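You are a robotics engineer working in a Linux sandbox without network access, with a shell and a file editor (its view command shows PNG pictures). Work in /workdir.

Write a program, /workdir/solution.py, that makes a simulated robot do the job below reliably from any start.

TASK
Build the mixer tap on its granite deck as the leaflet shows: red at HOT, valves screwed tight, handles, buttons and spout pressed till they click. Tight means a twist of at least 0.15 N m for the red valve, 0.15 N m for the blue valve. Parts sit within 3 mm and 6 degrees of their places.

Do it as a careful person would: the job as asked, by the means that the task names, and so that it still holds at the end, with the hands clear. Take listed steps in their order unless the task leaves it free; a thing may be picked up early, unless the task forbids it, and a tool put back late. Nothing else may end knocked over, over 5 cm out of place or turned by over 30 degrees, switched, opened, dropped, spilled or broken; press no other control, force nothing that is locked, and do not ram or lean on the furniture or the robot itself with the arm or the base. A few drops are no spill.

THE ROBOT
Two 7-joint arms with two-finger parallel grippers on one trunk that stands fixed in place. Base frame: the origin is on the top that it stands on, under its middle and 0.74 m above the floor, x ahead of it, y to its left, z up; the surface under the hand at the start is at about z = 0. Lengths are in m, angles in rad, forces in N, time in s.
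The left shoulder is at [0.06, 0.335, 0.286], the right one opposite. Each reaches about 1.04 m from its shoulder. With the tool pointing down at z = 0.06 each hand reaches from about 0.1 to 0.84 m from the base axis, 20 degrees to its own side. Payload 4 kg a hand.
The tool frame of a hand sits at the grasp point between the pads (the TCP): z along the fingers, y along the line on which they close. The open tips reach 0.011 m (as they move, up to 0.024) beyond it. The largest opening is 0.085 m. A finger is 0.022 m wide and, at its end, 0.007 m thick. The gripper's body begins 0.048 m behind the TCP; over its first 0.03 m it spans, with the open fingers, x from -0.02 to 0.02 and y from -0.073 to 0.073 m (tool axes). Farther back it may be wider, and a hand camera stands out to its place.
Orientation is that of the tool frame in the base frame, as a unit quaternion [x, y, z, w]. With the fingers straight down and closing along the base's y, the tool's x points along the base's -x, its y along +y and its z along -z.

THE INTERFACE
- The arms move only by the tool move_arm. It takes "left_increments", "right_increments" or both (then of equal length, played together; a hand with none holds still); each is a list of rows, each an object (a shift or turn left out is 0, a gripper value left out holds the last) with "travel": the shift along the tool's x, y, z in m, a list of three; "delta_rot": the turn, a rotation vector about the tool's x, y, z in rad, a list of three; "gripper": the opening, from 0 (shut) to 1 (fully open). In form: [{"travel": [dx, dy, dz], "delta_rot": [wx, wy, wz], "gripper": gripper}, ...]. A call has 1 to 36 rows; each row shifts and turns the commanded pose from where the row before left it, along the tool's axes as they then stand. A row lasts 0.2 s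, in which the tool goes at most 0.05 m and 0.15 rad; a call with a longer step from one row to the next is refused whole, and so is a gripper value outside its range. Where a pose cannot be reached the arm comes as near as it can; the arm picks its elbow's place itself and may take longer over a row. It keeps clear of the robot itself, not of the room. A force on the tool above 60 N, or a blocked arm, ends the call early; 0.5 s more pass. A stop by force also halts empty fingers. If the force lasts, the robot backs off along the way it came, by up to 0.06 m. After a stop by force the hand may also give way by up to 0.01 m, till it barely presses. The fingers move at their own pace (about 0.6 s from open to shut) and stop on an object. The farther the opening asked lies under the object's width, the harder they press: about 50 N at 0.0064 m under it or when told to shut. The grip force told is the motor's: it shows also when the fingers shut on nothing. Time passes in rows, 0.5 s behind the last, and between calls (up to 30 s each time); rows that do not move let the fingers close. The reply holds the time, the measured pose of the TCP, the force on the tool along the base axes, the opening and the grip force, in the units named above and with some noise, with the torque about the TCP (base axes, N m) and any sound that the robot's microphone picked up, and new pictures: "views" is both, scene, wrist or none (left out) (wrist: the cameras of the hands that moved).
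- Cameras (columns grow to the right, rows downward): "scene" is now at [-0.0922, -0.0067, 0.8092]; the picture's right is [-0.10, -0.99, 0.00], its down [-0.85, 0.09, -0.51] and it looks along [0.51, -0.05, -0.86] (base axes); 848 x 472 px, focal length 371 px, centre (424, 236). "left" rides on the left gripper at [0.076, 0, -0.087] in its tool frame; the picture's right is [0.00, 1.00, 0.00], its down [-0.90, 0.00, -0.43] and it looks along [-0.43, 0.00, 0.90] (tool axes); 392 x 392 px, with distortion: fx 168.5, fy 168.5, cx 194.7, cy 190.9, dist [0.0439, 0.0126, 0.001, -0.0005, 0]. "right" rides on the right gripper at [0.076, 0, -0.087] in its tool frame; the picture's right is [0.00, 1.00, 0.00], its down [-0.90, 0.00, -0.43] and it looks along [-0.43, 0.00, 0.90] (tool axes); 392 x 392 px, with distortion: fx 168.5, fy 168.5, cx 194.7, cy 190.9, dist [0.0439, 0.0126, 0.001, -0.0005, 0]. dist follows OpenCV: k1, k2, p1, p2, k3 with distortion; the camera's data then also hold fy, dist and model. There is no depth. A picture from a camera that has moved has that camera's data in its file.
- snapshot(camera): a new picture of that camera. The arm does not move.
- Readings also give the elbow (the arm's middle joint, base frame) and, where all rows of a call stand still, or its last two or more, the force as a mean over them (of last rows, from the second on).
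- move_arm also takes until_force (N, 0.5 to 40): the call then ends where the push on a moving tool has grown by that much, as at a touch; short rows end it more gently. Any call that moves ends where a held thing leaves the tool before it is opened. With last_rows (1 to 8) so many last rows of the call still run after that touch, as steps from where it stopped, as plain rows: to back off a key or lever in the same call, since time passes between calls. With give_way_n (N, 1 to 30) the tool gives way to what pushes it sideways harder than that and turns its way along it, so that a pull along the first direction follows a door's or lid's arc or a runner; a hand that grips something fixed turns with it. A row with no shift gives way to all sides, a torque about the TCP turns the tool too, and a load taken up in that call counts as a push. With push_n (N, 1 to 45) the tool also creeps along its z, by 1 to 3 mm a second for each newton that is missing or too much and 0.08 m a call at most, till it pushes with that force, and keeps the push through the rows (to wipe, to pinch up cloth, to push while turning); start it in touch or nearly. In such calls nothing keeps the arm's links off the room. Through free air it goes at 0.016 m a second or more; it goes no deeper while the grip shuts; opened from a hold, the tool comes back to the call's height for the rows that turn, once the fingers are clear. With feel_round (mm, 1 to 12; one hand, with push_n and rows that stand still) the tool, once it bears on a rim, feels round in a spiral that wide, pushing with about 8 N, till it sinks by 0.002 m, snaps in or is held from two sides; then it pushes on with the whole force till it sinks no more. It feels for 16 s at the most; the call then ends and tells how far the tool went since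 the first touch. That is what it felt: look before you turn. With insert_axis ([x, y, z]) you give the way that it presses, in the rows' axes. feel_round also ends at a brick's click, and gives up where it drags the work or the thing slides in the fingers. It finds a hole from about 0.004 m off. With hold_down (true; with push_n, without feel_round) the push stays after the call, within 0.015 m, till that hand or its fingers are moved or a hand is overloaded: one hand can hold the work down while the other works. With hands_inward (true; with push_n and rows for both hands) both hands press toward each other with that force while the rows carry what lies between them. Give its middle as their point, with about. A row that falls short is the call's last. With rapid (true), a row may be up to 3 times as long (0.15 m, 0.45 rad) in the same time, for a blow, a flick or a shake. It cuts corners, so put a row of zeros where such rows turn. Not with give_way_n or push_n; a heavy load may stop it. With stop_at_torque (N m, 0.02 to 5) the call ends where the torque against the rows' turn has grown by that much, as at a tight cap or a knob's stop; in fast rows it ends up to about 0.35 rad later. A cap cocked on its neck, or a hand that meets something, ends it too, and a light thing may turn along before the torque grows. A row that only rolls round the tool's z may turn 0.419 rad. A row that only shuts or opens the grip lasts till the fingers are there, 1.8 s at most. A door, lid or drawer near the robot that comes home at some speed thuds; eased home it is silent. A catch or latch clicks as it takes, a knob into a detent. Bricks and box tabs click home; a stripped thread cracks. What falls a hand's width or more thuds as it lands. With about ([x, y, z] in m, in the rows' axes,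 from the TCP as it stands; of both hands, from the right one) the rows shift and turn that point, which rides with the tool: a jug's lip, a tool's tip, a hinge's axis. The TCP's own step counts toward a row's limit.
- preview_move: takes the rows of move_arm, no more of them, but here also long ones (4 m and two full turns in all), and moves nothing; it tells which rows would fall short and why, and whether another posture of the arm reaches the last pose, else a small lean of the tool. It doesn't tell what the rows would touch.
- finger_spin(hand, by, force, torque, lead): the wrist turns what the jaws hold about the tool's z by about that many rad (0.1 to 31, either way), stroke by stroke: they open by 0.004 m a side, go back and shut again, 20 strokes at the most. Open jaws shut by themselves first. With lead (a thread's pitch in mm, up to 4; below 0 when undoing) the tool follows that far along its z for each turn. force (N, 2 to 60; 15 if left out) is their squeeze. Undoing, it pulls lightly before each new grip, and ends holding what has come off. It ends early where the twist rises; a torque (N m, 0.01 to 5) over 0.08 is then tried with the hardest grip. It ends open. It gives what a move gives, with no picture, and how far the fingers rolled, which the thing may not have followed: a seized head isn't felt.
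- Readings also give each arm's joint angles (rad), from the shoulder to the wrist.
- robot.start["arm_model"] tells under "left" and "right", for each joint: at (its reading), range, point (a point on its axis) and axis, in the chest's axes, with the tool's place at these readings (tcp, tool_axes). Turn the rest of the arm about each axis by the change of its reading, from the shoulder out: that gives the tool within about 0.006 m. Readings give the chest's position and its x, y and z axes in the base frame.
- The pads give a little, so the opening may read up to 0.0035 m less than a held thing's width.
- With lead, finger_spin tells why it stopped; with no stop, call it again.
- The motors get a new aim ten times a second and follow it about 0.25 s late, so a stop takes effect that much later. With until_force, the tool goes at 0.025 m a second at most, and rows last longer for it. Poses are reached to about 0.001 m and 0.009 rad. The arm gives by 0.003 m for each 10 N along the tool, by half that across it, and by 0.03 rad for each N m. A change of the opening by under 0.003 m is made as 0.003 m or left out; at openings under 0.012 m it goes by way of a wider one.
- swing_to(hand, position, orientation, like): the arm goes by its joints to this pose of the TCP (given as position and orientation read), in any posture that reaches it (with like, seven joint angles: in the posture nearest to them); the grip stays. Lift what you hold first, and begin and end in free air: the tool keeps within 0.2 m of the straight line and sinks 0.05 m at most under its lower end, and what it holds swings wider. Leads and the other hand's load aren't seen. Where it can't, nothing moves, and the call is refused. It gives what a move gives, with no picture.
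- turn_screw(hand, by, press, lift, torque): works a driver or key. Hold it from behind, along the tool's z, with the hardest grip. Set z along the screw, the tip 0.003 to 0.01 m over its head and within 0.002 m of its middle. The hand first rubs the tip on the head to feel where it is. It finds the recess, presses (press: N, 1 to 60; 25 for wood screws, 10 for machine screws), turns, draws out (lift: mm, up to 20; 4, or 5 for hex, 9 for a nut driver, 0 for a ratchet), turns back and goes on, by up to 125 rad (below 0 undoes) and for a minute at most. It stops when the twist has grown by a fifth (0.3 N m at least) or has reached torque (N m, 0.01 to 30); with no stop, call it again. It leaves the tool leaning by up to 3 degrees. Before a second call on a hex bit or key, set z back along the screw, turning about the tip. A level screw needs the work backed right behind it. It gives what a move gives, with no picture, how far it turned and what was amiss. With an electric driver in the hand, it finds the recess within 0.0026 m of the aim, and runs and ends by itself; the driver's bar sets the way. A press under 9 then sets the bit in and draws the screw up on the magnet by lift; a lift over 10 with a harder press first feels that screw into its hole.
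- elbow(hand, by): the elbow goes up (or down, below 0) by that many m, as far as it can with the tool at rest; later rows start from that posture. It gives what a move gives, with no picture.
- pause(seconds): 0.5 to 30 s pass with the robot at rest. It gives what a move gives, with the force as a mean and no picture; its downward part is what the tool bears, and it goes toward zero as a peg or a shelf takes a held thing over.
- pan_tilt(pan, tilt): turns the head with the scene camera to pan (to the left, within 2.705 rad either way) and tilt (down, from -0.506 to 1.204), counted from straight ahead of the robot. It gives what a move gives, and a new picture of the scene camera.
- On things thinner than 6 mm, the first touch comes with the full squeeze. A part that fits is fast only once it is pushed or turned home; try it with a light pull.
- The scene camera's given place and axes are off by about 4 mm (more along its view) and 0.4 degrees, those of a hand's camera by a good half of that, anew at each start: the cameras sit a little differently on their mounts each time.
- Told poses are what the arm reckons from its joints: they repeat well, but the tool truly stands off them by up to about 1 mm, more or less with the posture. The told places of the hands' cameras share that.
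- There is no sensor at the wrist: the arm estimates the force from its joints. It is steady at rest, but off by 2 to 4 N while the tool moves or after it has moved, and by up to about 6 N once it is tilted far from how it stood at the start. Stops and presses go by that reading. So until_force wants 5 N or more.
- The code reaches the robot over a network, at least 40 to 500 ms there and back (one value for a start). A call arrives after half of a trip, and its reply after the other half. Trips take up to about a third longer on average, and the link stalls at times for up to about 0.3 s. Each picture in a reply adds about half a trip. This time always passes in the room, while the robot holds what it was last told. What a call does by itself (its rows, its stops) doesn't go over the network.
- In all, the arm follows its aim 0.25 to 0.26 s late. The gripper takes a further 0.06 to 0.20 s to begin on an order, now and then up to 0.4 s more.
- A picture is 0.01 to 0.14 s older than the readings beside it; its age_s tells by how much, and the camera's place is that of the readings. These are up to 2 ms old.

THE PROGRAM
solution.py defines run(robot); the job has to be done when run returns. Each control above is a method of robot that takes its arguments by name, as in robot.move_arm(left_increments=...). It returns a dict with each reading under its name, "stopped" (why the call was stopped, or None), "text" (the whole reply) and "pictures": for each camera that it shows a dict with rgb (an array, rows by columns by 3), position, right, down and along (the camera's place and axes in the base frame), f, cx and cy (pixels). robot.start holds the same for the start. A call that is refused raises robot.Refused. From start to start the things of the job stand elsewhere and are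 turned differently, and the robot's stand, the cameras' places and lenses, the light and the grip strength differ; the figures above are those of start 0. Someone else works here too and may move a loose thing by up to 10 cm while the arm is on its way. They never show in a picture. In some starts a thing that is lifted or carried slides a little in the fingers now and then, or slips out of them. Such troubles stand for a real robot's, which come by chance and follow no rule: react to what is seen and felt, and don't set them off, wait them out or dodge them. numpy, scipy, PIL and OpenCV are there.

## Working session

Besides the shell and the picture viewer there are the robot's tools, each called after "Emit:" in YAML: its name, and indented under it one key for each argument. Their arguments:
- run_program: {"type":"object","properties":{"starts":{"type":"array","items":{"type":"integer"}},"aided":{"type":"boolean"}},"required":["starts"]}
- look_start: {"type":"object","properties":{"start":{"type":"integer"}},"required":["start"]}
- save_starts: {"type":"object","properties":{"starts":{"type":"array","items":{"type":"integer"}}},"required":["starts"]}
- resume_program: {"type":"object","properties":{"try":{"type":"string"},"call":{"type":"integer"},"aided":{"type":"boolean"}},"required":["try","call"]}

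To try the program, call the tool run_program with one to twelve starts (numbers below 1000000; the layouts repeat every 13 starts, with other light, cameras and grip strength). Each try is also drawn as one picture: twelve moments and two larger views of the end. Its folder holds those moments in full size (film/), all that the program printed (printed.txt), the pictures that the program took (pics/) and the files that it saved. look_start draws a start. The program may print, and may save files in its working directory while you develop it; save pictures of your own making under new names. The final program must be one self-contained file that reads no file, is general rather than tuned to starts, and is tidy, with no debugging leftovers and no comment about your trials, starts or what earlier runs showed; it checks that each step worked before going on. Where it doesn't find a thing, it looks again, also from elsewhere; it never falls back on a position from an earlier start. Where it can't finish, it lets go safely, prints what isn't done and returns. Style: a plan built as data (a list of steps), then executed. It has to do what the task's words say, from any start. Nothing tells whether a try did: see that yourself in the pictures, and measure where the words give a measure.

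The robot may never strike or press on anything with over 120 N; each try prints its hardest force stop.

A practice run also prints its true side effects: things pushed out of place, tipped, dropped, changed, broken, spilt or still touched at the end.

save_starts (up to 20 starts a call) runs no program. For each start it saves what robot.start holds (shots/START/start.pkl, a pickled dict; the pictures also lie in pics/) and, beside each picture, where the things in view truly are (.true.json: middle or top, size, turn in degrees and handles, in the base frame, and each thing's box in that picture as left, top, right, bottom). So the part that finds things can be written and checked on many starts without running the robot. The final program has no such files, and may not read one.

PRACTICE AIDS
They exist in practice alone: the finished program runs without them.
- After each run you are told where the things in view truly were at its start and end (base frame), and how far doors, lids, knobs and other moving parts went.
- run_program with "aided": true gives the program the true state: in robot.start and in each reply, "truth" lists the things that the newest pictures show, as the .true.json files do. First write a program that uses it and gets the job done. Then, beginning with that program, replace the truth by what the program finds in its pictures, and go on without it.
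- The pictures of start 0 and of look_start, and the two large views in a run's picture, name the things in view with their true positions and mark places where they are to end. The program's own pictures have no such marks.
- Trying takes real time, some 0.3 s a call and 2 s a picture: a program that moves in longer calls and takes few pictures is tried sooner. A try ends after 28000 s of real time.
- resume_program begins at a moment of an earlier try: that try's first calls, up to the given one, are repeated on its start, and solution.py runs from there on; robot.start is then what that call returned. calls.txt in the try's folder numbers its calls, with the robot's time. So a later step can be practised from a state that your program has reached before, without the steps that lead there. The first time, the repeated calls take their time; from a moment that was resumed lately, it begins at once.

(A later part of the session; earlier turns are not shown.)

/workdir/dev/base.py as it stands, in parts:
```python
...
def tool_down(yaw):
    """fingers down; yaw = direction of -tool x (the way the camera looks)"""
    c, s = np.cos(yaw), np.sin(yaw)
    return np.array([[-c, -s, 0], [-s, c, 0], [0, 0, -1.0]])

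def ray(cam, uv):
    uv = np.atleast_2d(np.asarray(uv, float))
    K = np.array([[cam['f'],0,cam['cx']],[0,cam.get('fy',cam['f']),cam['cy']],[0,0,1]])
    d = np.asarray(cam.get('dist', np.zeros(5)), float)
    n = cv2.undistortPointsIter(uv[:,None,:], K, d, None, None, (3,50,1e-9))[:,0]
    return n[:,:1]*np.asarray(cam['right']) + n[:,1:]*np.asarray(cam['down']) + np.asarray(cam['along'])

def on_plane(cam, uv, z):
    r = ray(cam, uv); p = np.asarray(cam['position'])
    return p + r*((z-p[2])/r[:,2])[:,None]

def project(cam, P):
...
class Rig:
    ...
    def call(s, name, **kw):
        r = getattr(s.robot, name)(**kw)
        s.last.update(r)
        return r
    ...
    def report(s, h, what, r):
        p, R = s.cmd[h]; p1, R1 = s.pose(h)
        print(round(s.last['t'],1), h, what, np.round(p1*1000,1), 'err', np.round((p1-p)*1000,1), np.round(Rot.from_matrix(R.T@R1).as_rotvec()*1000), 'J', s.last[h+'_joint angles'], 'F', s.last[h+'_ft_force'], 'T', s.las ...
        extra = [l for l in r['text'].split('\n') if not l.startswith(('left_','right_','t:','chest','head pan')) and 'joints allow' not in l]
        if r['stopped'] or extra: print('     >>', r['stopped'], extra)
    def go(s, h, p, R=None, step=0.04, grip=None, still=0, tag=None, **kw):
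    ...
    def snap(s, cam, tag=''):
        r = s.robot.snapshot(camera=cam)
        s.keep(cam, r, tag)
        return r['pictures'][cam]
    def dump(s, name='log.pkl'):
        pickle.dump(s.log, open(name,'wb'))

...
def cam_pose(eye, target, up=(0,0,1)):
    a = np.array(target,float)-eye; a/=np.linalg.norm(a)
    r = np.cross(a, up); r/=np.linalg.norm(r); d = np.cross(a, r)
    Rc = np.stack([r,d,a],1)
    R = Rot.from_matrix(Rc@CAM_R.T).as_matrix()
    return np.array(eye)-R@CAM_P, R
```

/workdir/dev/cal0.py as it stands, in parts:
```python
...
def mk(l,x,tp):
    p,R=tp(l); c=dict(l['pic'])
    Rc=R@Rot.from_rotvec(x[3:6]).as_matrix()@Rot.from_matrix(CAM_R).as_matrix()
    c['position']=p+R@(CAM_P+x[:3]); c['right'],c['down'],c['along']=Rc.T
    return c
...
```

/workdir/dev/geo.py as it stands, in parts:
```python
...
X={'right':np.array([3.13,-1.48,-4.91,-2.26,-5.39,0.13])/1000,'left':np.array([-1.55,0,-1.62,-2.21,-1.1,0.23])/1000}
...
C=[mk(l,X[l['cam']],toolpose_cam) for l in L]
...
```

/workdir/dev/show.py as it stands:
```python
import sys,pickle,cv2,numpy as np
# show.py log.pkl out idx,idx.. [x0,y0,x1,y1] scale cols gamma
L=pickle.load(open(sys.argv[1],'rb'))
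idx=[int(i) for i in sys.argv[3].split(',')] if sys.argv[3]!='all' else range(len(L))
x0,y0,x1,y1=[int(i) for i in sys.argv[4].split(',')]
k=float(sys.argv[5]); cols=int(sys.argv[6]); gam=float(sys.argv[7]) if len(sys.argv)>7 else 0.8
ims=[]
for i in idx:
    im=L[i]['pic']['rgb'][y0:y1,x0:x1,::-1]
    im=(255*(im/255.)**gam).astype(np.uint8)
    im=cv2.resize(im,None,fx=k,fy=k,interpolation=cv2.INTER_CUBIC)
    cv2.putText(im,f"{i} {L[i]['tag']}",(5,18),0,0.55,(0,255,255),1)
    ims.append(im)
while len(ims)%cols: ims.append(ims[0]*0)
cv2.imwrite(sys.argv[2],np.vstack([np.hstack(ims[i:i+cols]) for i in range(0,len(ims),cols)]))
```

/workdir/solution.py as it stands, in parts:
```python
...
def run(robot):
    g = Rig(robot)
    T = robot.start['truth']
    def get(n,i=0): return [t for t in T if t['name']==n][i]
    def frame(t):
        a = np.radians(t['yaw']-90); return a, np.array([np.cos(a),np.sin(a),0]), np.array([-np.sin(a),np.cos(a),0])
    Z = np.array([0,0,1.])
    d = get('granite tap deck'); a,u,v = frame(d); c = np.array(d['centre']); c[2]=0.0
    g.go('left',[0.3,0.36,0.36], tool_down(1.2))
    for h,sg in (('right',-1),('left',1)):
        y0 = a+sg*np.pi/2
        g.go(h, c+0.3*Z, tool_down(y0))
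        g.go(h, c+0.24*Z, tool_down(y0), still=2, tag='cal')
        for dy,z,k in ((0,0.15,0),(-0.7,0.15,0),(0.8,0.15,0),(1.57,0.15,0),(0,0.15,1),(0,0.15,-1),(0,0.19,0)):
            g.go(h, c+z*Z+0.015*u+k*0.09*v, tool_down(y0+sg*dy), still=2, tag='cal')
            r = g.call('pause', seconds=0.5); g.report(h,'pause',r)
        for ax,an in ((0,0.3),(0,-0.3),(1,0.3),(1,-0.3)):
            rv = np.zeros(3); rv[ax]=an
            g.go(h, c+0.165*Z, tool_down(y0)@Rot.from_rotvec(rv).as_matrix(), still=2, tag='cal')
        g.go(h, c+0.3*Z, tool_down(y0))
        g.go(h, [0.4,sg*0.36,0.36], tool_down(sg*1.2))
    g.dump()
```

View /workdir/v/a.png

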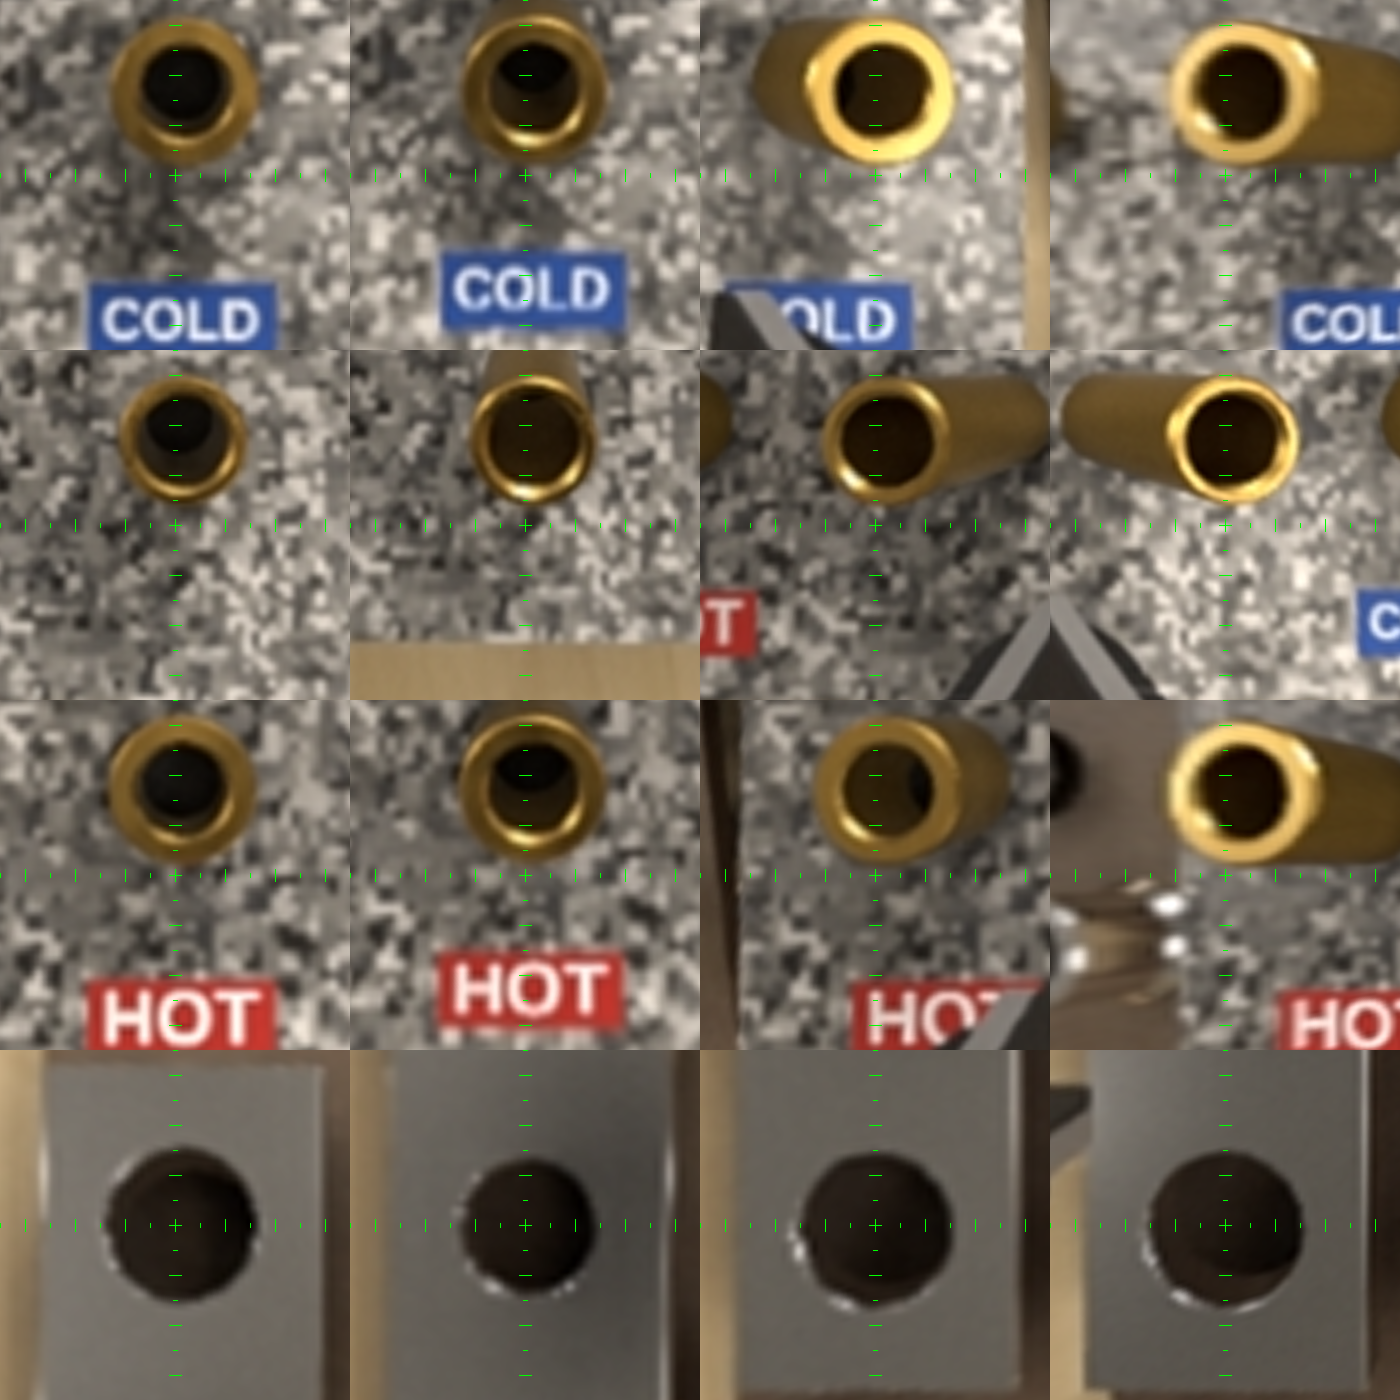

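```bash
cd /workdir; python3 -c "
import pickle
for s in [0,1,2,3,5,6,7,8,9,10,11,12]:
    st=pickle.load(open(f'shots/{s}/start.pkl','rb'))
    print(s, st['left_joint angles'], st['left_elbow'], st['left_orientation'], st['right_joint angles'], st['right_elbow'])
"
cat > dev/p4.py <<'EOF'
def run(robot):
    import os
    print(os.getcwd(), os.path.exists('/workdir/dev/base.py'), os.listdir('.'))
    g = Rig(robot)
    T = robot.start['truth']
    def get(n,i=0): return [t for t in T if t['name']==n][i]
    def frame(t):
        a = np.radians(t['yaw']-90); return a, np.array([np.cos(a),np.sin(a),0]), np.array([-np.sin(a),np.cos(a),0])
    Z = np.array([0,0,1.])
    d = get('granite tap deck'); a,u,v = frame(d); c = np.array(d['centre']); c[2]=0.0
    for h in ('left','right'):
        r=g.call('elbow',hand=h,by=0.2); g.report(h,'elbow',r)
    g.go('left',[0.5,0.16,0.40], tool_down(0.3))
    q = c-0.05*u
    g.go('right', q+0.25*Z, tool_down(a-1.57))
    q = c+0.045*v*0-0.045*u
    for op in (1.0,0.66,0.47,0.28,0.0):
        g.go('right', q+0.16*Z, tool_down(a-3.14), grip=op)
        g.go('right', q+0.11*Z, still=2)
        g.go('right', q+0.07*Z, step=0.004, until_force=6)
        r=g.call('pause',seconds=0.5); g.report('right','pause',r)
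        g.cmd['right']=(g.cmd['right'][0],tool_down(a-3.14))
    g.go('right', q+0.25*Z, grip=1.0)
    # one hand looks at the other
    g.go('right', [0.5,-0.1,0.33], tool_down(-3.1))
    p,R = cam_pose(np.array([0.52,0.2,0.42]), [0.52,-0.1,0.36])
    g.go('left', p+0.0*Z, R, still=2, tag='hand')
    g.go('right', [0.5,-0.1,0.33], tool_down(-3.1), grip=0.3)
    g.go('right', [0.5,-0.1,0.33], tool_down(-1.57), grip=0.3)
    g.go('left', p, R, still=2, tag='hand')
    g.go('right', [0.5,-0.1,0.33], tool_down(-1.57), grip=1.0, still=3)
    g.go('left', p, R, still=2, tag='hand')
    g.snap('scene','scene')
    g.dump()
EOF
cat dev/base.py dev/p4.py > solution.py
```

```text
0 [0.049, 0.286, -0.545, 1.388, 0.147, 1.506, 2.555] [0.1759, 0.331, 0.6901] [0.0, 1.0, -0.001, 0.0] [0.049, 0.328, -0.564, 1.52, 0.178, 1.344, 2.513] [0.192, -0.3298, 0.6848]
1 [-0.138, 0.375, -0.84, 1.511, 0.281, 1.381, 2.421] [0.207, 0.3579, 0.679] [0.0, 1.0, 0.0, 0.0] [-0.763, 0.661, -1.293, 1.4, 0.634, 1.538, 2.658] [0.2369, -0.512, 0.6218]
2 [1.986, -0.312, 1.445, 1.723, 0.314, 1.464, 2.562] [0.1201, 0.4382, 0.688] [0.001, 1.0, 0.001, 0.001] [0.162, 0.401, -0.541, 1.447, 0.208, 1.349, 2.426] [0.2199, -0.3099, 0.6738]
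3 [0.223, 0.15, -0.471, 1.464, 0.066, 1.545, 2.45] [0.1201, 0.3231, 0.702] [0.0, 1.0, -0.001, 0.0] [0.274, 0.026, -0.264, 1.592, 0.007, 1.522, 2.606] [0.0702, -0.333, 0.7069]
5 [0.096, 0.147, 0.628, 1.536, -0.087, 1.487, -2.608] [0.1259, 0.33, 0.7019] [0.0, 1.0, 0.0, 0.0] [0.869, 0.403, 0.031, 1.166, -0.012, 1.573, 2.297] [0.171, -0.2069, 0.673]
6 [-0.616, 0.737, -1.489, 1.538, 0.735, 1.541, 2.271] [0.2799, 0.5, 0.6021] [0.0, 1.0, 0.001, 0.0] [0.284, 0.168, -0.422, 1.484, 0.068, 1.506, 2.435] [0.1261, -0.317, 0.7011]
7 [0.387, 0.178, 0.88, 1.59, -0.138, 1.436, -2.639] [0.136, 0.3069, 0.6992] [0.0, 1.0, 0.001, 0.0] [0.876, 0.41, 0.031, 1.21, -0.012, 1.522, 2.295] [0.172, -0.2049, 0.672]
8 [-0.89, 0.447, -1.374, 1.518, 0.435, 1.532, 2.662] [0.1631, 0.473, 0.6679] [0.0, 1.0, -0.002, 0.0] [0.368, 0.396, -0.311, 1.297, 0.12, 1.466, 2.471] [0.2119, -0.2768, 0.675]
9 [-0.087, 0.339, -0.723, 1.553, 0.23, 1.335, 2.482] [0.195, 0.349, 0.684] [0.001, 1.0, 0.001, 0.0] [-0.295, 0.401, -1.059, 1.484, 0.349, 1.459, 2.374] [0.21, -0.384, 0.6751]
10 [-1.63, 0.11, -0.616, 1.677, 0.065, 1.374, -2.136] [0.0509, 0.3719, 0.7039] [0.0, 1.0, 0.0, 0.0] [0.606, 0.258, -0.155, 1.449, 0.04, 1.436, 2.382] [0.1508, -0.2738, 0.693]
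11 [-0.051, 0.318, -0.651, 1.562, 0.195, 1.328, 2.517] [0.1872, 0.343, 0.6868] [-0.001, 1.0, 0.0, 0.0] [-0.752, 0.459, -1.306, 1.442, 0.442, 1.571, 2.618] [0.1849, -0.4609, 0.666]
12 [0.15, 0.084, -0.459, 1.524, 0.037, 1.543, 2.532] [0.093, 0.3311, 0.705] [0.0, 1.0, 0.0, 0.0] [-0.244, 0.433, -1.012, 1.553, 0.374, 1.361, 2.334] [0.2238, -0.3792, 0.67]
```

Emit:
run_program:
  starts: [3]
  aided: true

```text
start 3: the program ran to its end; ended at 57 s after 33 calls; force stops 0; side effects: none; picture: runs/006_start3/film.png
truly, at the start (base frame, m): granite tap deck middle [0.454, -0.142, 0.062], turned 125.0 degrees; cover plate middle [0.74, -0.372, 0.022], turned -138.0 degrees; flat rosette middle [0.737, -0.2, 0.014], turned 132.0 degrees; bell shroud middle [0.395, 0.12, 0.024], turned 131.0 degrees; spline sleeve middle [0.35, 0.171, 0.017], turned 131.0 degrees; flat rosette middle [0.681, -0.25, 0.014], turned 132.0 degrees; bell shroud middle [0.342, 0.074, 0.024], turned 131.0 degrees; spline sleeve middle [0.305, 0.131, 0.017], turned 131.0 degrees; tall spout collar middle [0.627, -0.312, 0.024], turned 132.0 degrees; spout bush middle [0.598, -0.385, 0.014], turned 132.0 degrees; red valve middle [0.727, -0.297, 0.04], turned 132.0 degrees; cross handle middle [0.28, 0.03, 0.026], turned 131.0 degrees; red button middle [0.262, 0.18, 0.018], turned 131.0 degrees; blue valve middle [0.779, -0.251, 0.04], turned 132.0 degrees; cross handle middle [0.22, -0.023, 0.026], turned 131.0 degrees; blue button middle [0.305, 0.218, 0.018], turned 131.0 degrees
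truly, at the end (base frame, m): granite tap deck middle [0.454, -0.142, 0.062], turned 125.0 degrees; cover plate middle [0.74, -0.372, 0.022], turned -138.0 degrees; flat rosette middle [0.737, -0.2, 0.014], turned 132.0 degrees; bell shroud middle [0.395, 0.12, 0.024], turned 131.0 degrees; spline sleeve middle [0.35, 0.171, 0.017], turned 131.0 degrees; flat rosette middle [0.681, -0.25, 0.014], turned 132.0 degrees; bell shroud middle [0.342, 0.074, 0.024], turned 131.0 degrees; spline sleeve middle [0.305, 0.131, 0.017], turned 131.0 degrees; tall spout collar middle [0.627, -0.312, 0.024], turned 132.0 degrees; spout bush middle [0.598, -0.385, 0.014], turned 132.0 degrees; red valve middle [0.727, -0.297, 0.04], turned 132.0 degrees; cross handle middle [0.28, 0.03, 0.026], turned 131.0 degrees; red button middle [0.262, 0.18, 0.018], turned 131.0 degrees; blue valve middle [0.779, -0.251, 0.04], turned 132.0 degrees; cross handle middle [0.22, -0.023, 0.026], turned 131.0 degrees; blue button middle [0.305, 0.218, 0.018], turned 131.0 degrees
-0.19, 0.02] w 0.0231 0.0
34.1 right go [ 416.8 -168.6  160.9] err [-0.3 -0.8  0.9] [-1.  4. -1.] J [0.506, 0.374, 0.11, 1.918, -0.052, 0.848, 0.244] F [-0.5, -0.3, -1.0] T [-0.01, -0.22, -0.02] w 0.0 27.3
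35.7 right go [ 416.8 -168.   110.2] err [-0.3 -0.2  0.2] [-3.  1. -1.] J [0.494, 0.468, 0.096, 1.981, -0.066, 0.695, 0.257] F [-1.1, 2.3, 0.4] T [-0.42, -0.22, -0.02] w 0.0 27.0
37.6 right go [ 417.6 -168.    97.5] err [ 0.5 -0.2 27.5] [-3.  1. -1.] J [0.49, 0.494, 0.091, 1.991, -0.07, 0.656, 0.26] F [1.7, 0.7, -1.2] T [-0.07, 0.15, 0.05] w 0.0 27.6
     >> stopped in row 6 (right hand): the force on the tool changed by as much as was asked; the commanded pose now lies on the row's line, as far along as the tool got ["stopped in row 6 (right hand): the force on the tool changed by as much as was asked; the commanded pose now lies on the row's line, as far along as the tool got"]
38.9 right pause [ 417.5 -168.    97.5] err [-0.1  0.   0. ] [0. 0. 0.] J [0.49, 0.494, 0.091, 1.993, -0.068, 0.656, 0.258] F [1.4, 0.6, -1.6] T [-0.07, 0.15, 0.05] w 0.0 27.0
40.6 right go [ 415.9 -168.2  250.2] err [-1.2 -0.4  0.2] [ 4. -1. -1.] J [0.496, 0.253, 0.096, 1.756, -0.03, 1.133, 0.223] F [0.0, 0.3, 1.0] T [0.04, 0.01, 0.01] w 0.0851 0.0
42.4 right go [ 499.4 -100.3  330.7] err [-0.6 -0.3  0.7] [-2. -0. -2.] J [0.595, 0.449, 0.194, 1.204, -0.082, 1.496, -0.37] F [2.6, -0.2, -2.4] T [-0.07, 0.05, -0.11] w 0.0851 0.1
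46.8 left go [519.3  97.6 366.4] err [-0.7  0.5 -1. ] [-1. -5. -4.] J [-0.52, 0.942, -0.586, 1.784, -1.335, 1.449, 2.567] F [3.1, -2.7, -4.1] T [-0.34, -0.57, 0.01] w 0.0851 0.1
48.4 right go [ 499.4 -100.2  330.1] err [-0.6 -0.2  0.1] [-2. -0.  6.] J [0.595, 0.447, 0.194, 1.21, -0.084, 1.494, -0.375] F [1.9, 0.0, -0.2] T [0.05, 0.27, -0.07] w 0.0255 0.1
51.4 right go [ 499.7 -100.1  330.2] err [-0.3 -0.1  0.2] [-4.  1.  4.] J [0.419, 0.45, -0.103, 1.203, 0.045, 1.487, 1.052] F [-1.1, 2.1, -0.3] T [-0.3, -0.29, -0.03] w 0.0255 0.1
52.8 left go [519.3  97.5 366.5] err [-0.7  0.4 -0.9] [-2. -6. -5.] J [-0.518, 0.942, -0.586, 1.784, -1.335, 1.45, 2.566] F [3.2, -2.7, -4.1] T [-0.34, -0.58, 0.01] w 0.0851 0.1
54.9 right go [ 499.7 -100.1  330.3] err [-0.3 -0.1  0.3] [-3.  3.  2.] J [0.419, 0.45, -0.103, 1.204, 0.045, 1.487, 1.054] F [-1.0, 2.5, 0.2] T [-0.42, -0.24, -0.01] w 0.0851 0.0
56.3 left go [519.3  97.5 366.5] err [-0.7  0.4 -0.9] [-2. -6. -5.] J [-0.518, 0.942, -0.586, 1.784, -1.335, 1.45, 2.566] F [3.2, -2.7, -4.2] T [-0.35, -0.57, 0.0] w 0.0851 0.0
```

```bash
cd /workdir; grep -v '>>' runs/006_start3/printed.txt | cut -c1-200 | head -32;  python3 dev/show.py runs/006_start3/log.pkl v/a.png 0,1,2 0,0,392,392 1.7 3 0.7
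```

```text
/workdir/runs/006_start3 True ['.link', 'solution.py', 'printed.txt', 'pics']
1.0 left elbow [357.4 116.5 384.9] err [ 0.1 -0.1  0. ] [0. 0. 0.] J [0.223, 0.15, -0.471, 1.464, 0.066, 1.545, 2.45] F [-0.2, 0.0, -0.1] T [0.0, -0.02, 0.01] w 0.0851 0.1
2.1 right elbow [ 337.  -165.8  382.4] err [ 0.  -0.1  0. ] [ 0. -0.  2.] J [0.274, 0.026, -0.264, 1.592, 0.007, 1.522, 2.606] F [0.1, 0.0, 0.1] T [-0.01, 0.05, -0.02] w 0.0851 0.2
3.9 left go [500.  160.6 399.5] err [ 0.   0.6 -0.5] [-6. -3.  1.] J [0.166, 0.414, -0.354, 1.063, 0.145, 1.689, 2.367] F [-1.1, -1.1, -1.8] T [0.26, -0.13, -0.06] w 0.0851 0.1
6.3 right go [ 413.3 -170.9  249.8] err [ 0.3 -0.2 -0.2] [ 2. -1.  3.] J [0.3, 0.255, -0.154, 1.759, 0.044, 1.131, 1.714] F [-0.2, 0.5, -1.5] T [-0.27, -0.22, 0.06] w 0.0851 0.0
9.5 right go [ 417.4 -168.2  160.1] err [ 0.3 -0.4  0.1] [-3.  1.  3.] J [0.527, 0.377, 0.136, 1.916, -0.063, 0.85, 0.251] F [0.7, 1.6, -0.5] T [-0.23, -0.19, 0.12] w 0.0851 0.1
11.1 right go [ 416.8 -167.7  110.1] err [-0.3  0.1  0.1] [-3.  1. -1.] J [0.534, 0.468, 0.147, 1.983, -0.098, 0.696, 0.284] F [0.0, 0.9, 0.4] T [-0.1, -0.08, 0.04] w 0.0851 0.1
13.6 right go [ 417.2 -168.1   84.6] err [ 0.1 -0.3 14.6] [-1.  2. -1.] J [0.518, 0.522, 0.131, 2.005, -0.11, 0.618, 0.297] F [-1.1, 0.4, 0.0] T [-0.12, -0.4, 0.18] w 0.0851 0.3
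14.9 right pause [ 417.2 -168.    84.6] err [0.  0.1 0. ] [-2. -1. -0.] J [0.52, 0.522, 0.131, 2.005, -0.108, 0.618, 0.297] F [-1.0, 0.3, -0.4] T [-0.13, -0.4, 0.15] w 0.0851 0.4
16.1 right go [ 417.3 -167.2  159.9] err [ 0.2  0.6 -0.1] [-4.  5. -1.] J [0.538, 0.375, 0.148, 1.92, -0.07, 0.846, 0.26] F [1.2, 1.8, -0.3] T [-0.3, 0.08, -0.02] w 0.0563 0.0
17.6 right go [ 417.3 -167.5  109.6] err [ 0.2  0.3 -0.4] [-3.  1. -1.] J [0.522, 0.469, 0.131, 1.981, -0.089, 0.695, 0.278] F [0.7, -0.2, 0.2] T [0.01, -0.01, 0.02] w 0.0563 0.0
19.9 right go [ 416.8 -167.5   93.3] err [-0.3  0.3 23.3] [-3.  1. -1.] J [0.513, 0.503, 0.122, 1.998, -0.096, 0.646, 0.284] F [1.1, 0.6, 1.0] T [-0.2, 0.11, 0.12] w 0.0563 0.3
21.2 right pause [ 416.9 -167.4   93.3] err [0.1 0.1 0. ] [0. 0. 0.] J [0.515, 0.503, 0.122, 1.998, -0.096, 0.644, 0.283] F [1.2, 0.7, 0.2] T [-0.2, 0.11, 0.13] w 0.0563 0.1
22.4 right go [ 417.  -167.9  160.4] err [-0.1 -0.1  0.4] [-1.  4. -1.] J [0.525, 0.374, 0.134, 1.918, -0.065, 0.848, 0.257] F [-1.2, -1.7, -3.5] T [0.25, -0.31, 0.04] w 0.0403 0.0
24.0 right go [ 417.3 -168.4  109.6] err [ 0.2 -0.6 -0.4] [-3.  1. -1.] J [0.51, 0.469, 0.119, 1.981, -0.08, 0.695, 0.272] F [-0.7, 1.7, -1.7] T [-0.26, -0.18, 0.2] w 0.0403 0.1
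25.9 right go [ 417.5 -167.9   96.1] err [ 0.4 -0.1 26.1] [-3.  1. -1.] J [0.504, 0.497, 0.112, 1.995, -0.086, 0.653, 0.276] F [-1.6, 1.9, 0.8] T [-0.33, -0.38, -0.09] w 0.0403 0.0
27.2 right pause [ 417.6 -168.    96.1] err [ 0.1 -0.1  0. ] [0. 0. 0.] J [0.504, 0.497, 0.112, 1.995, -0.086, 0.653, 0.276] F [-1.6, 2.0, 0.1] T [-0.31, -0.37, -0.09] w 0.0403 0.5
28.4 right go [ 417.4 -167.7  160.1] err [0.3 0.1 0.1] [-1.  4. -1.] J [0.517, 0.375, 0.122, 1.918, -0.058, 0.846, 0.25] F [-0.8, 0.6, -1.5] T [-0.11, -0.22, 0.01] w 0.0231 0.1
29.9 right go [ 416.8 -167.8  109.5] err [-0.3  0.  -0.5] [-3.  1. -1.] J [0.503, 0.469, 0.106, 1.983, -0.073, 0.693, 0.264] F [-0.2, 1.2, -2.5] T [-0.23, -0.12, 0.08] w 0.0231 0.0
31.7 right go [ 417.2 -167.6   97.7] err [ 0.1  0.2 27.7] [-3.  1. -1.] J [0.497, 0.494, 0.101, 1.993, -0.077, 0.658, 0.267] F [-0.6, 1.3, 0.8] T [-0.26, -0.16, 0.05] w 0.0231 0.1
32.9 right pause [ 417.3 -167.4   97.7] err [0.1 0.2 0. ] [0. 0. 0.] J [0.499, 0.494, 0.101, 1.993, -0.077, 0.656, 0.265] F [-0.3, 1.7, -0.3] T [-0.25, -0.19, 0.02] w 0.0231 0.0
34.1 right go [ 416.8 -168.6  160.9] err [-0.3 -0.8  0.9] [-1.  4. -1.] J [0.506, 0.374, 0.11, 1.918, -0.052, 0.848, 0.244] F [-0.5, -0.3, -1.0] T [-0.01, -0.22, -0.02] w 0.0 27.3
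35.7 right go [ 416.8 -168.   110.2] err [-0.3 -0.2  0.2] [-3.  1. -1.] J [0.494, 0.468, 0.096, 1.981, -0.066, 0.695, 0.257] F [-1.1, 2.3, 0.4] T [-0.42, -0.22, -0.02] w 0.0 27.0
37.6 right go [ 417.6 -168.    97.5] err [ 0.5 -0.2 27.5] [-3.  1. -1.] J [0.49, 0.494, 0.091, 1.991, -0.07, 0.656, 0.26] F [1.7, 0.7, -1.2] T [-0.07, 0.15, 0.05] w 0.0 27.6
38.9 right pause [ 417.5 -168.    97.5] err [-0.1  0.   0. ] [0. 0. 0.] J [0.49, 0.494, 0.091, 1.993, -0.068, 0.656, 0.258] F [1.4, 0.6, -1.6] T [-0.07, 0.15, 0.05] w 0.0 27.0
40.6 right go [ 415.9 -168.2  250.2] err [-1.2 -0.4  0.2] [ 4. -1. -1.] J [0.496, 0.253, 0.096, 1.756, -0.03, 1.133, 0.223] F [0.0, 0.3, 1.0] T [0.04, 0.01, 0.01] w 0.0851 0.0
42.4 right go [ 499.4 -100.3  330.7] err [-0.6 -0.3  0.7] [-2. -0. -2.] J [0.595, 0.449, 0.194, 1.204, -0.082, 1.496, -0.37] F [2.6, -0.2, -2.4] T [-0.07, 0.05, -0.11] w 0.0851 0.1
46.8 left go [519.3  97.6 366.4] err [-0.7  0.5 -1. ] [-1. -5. -4.] J [-0.52, 0.942, -0.586, 1.784, -1.335, 1.449, 2.567] F [3.1, -2.7, -4.1] T [-0.34, -0.57, 0.01] w 0.0851 0.1
48.4 right go [ 499.4 -100.2  330.1] err [-0.6 -0.2  0.1] [-2. -0.  6.] J [0.595, 0.447, 0.194, 1.21, -0.084, 1.494, -0.375] F [1.9, 0.0, -0.2] T [0.05, 0.27, -0.07] w 0.0255 0.1
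51.4 right go [ 499.7 -100.1  330.2] err [-0.3 -0.1  0.2] [-4.  1.  4.] J [0.419, 0.45, -0.103, 1.203, 0.045, 1.487, 1.052] F [-1.1, 2.1, -0.3] T [-0.3, -0.29, -0.03] w 0.0255 0.1
52.8 left go [519.3  97.5 366.5] err [-0.7  0.4 -0.9] [-2. -6. -5.] J [-0.518, 0.942, -0.586, 1.784, -1.335, 1.45, 2.566] F [3.2, -2.7, -4.1] T [-0.34, -0.58, 0.01] w 0.0851 0.1
54.9 right go [ 499.7 -100.1  330.3] err [-0.3 -0.1  0.3] [-3.  3.  2.] J [0.419, 0.45, -0.103, 1.204, 0.045, 1.487, 1.054] F [-1.0, 2.5, 0.2] T [-0.42, -0.24, -0.01] w 0.0851 0.0
```

View /workdir/v/a.png

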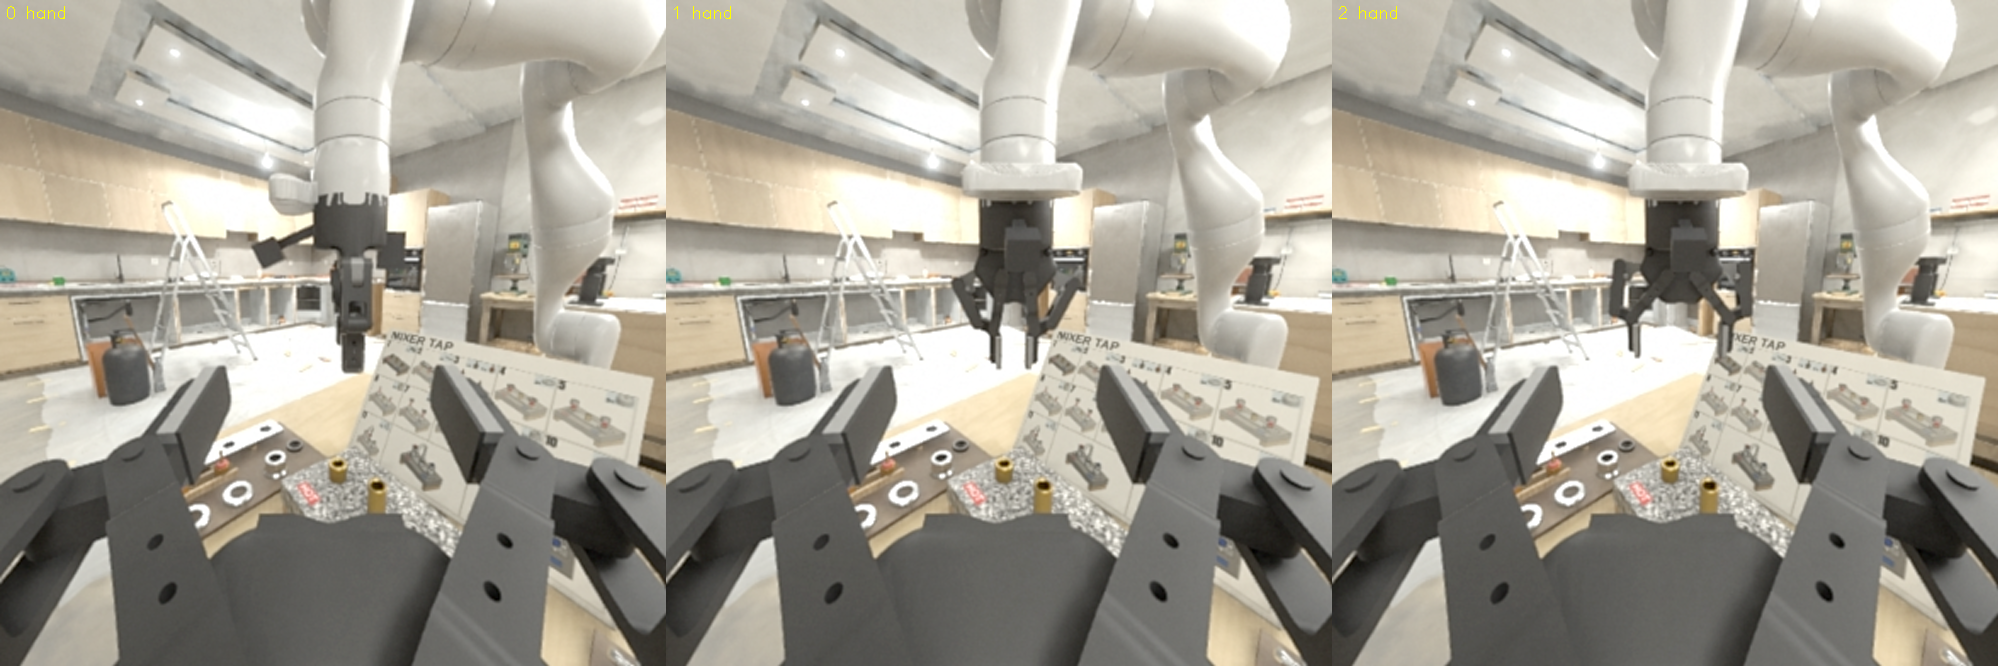

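```bash
cd /workdir; cat > dev/geo3.py <<'EOF'
import sys; sys.path.insert(0,'dev')
from geo import *
a=np.radians(41); u=np.array([np.cos(a),np.sin(a),0]); v=np.array([-np.sin(a),np.cos(a),0]); Z=np.array([0,0,1.])
o=np.array([0.262,0.1785,0])-0.055*u-0.065*v
def plane(c,o,e1,e2,r1,r2,res=0.0004):
    g1,g2=np.meshgrid(np.arange(*r1,res),np.arange(r2[1],r2[0],-res))
    uv=project(c,o+g1[...,None]*e1+g2[...,None]*e2).astype(np.float32)
    im=cv2.remap(c['rgb'],uv[...,0],uv[...,1],cv2.INTER_CUBIC)[:,:,::-1].copy()
    for k in range(-30,31):
        for j in range(-30,31):
            cv2.circle(im,(int((k*0.01-r1[0])/res),int((r2[1]-j*0.01)/res)),2 if k%5==0 and j%5==0 else 1,(0,0,255) if k%5==0 and j%5==0 else (0,255,0),-1)
    return im
if __name__=='__main__':
  ims=[plane(C[k],o+0.06*v,u,Z,(-0.17,0.03),(0,0.24)) for k in (32,33)]+[plane(C[31],o+z*Z,u,v,(-0.17,0.03),(-0.06,0.18)) for z in (0.18,)]
  cv2.imwrite('v/a.png',np.hstack(ims))
  L6=pickle.load(open('runs/006_start3/log.pkl','rb'))
  cl=mk(L6[2],X['left'],toolpose)
  st=pickle.load(open('shots/3/start.pkl','rb'))['pictures']['scene']
  def tri(cs,uvs):
    A=0;b=0
    for c,uv in zip(cs,uvs):
        d=ray(c,uv)[0]; d/=np.linalg.norm(d); M=np.eye(3)-np.outer(d,d); A=A+M; b=b+M@c['position']
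    return np.linalg.solve(A,b)
  print(tri([cl,st],[((1722-1333)/1.7,330/1.7),(1503-848,632-472)]), tri([cl,st],[((1985-1333)/1.7,377/1.7),(1384-848,787-472)]))
  print(on_plane(st,[(1293-848,785-472)],0.0), o)
EOF
python3 dev/geo3.py
```

```text
[ 0.37 -0.48  0.26] [ 0.09 -0.18  0.27]
[[ 0.2  -0.08  0.  ]] [0.26 0.09 0.  ]
```

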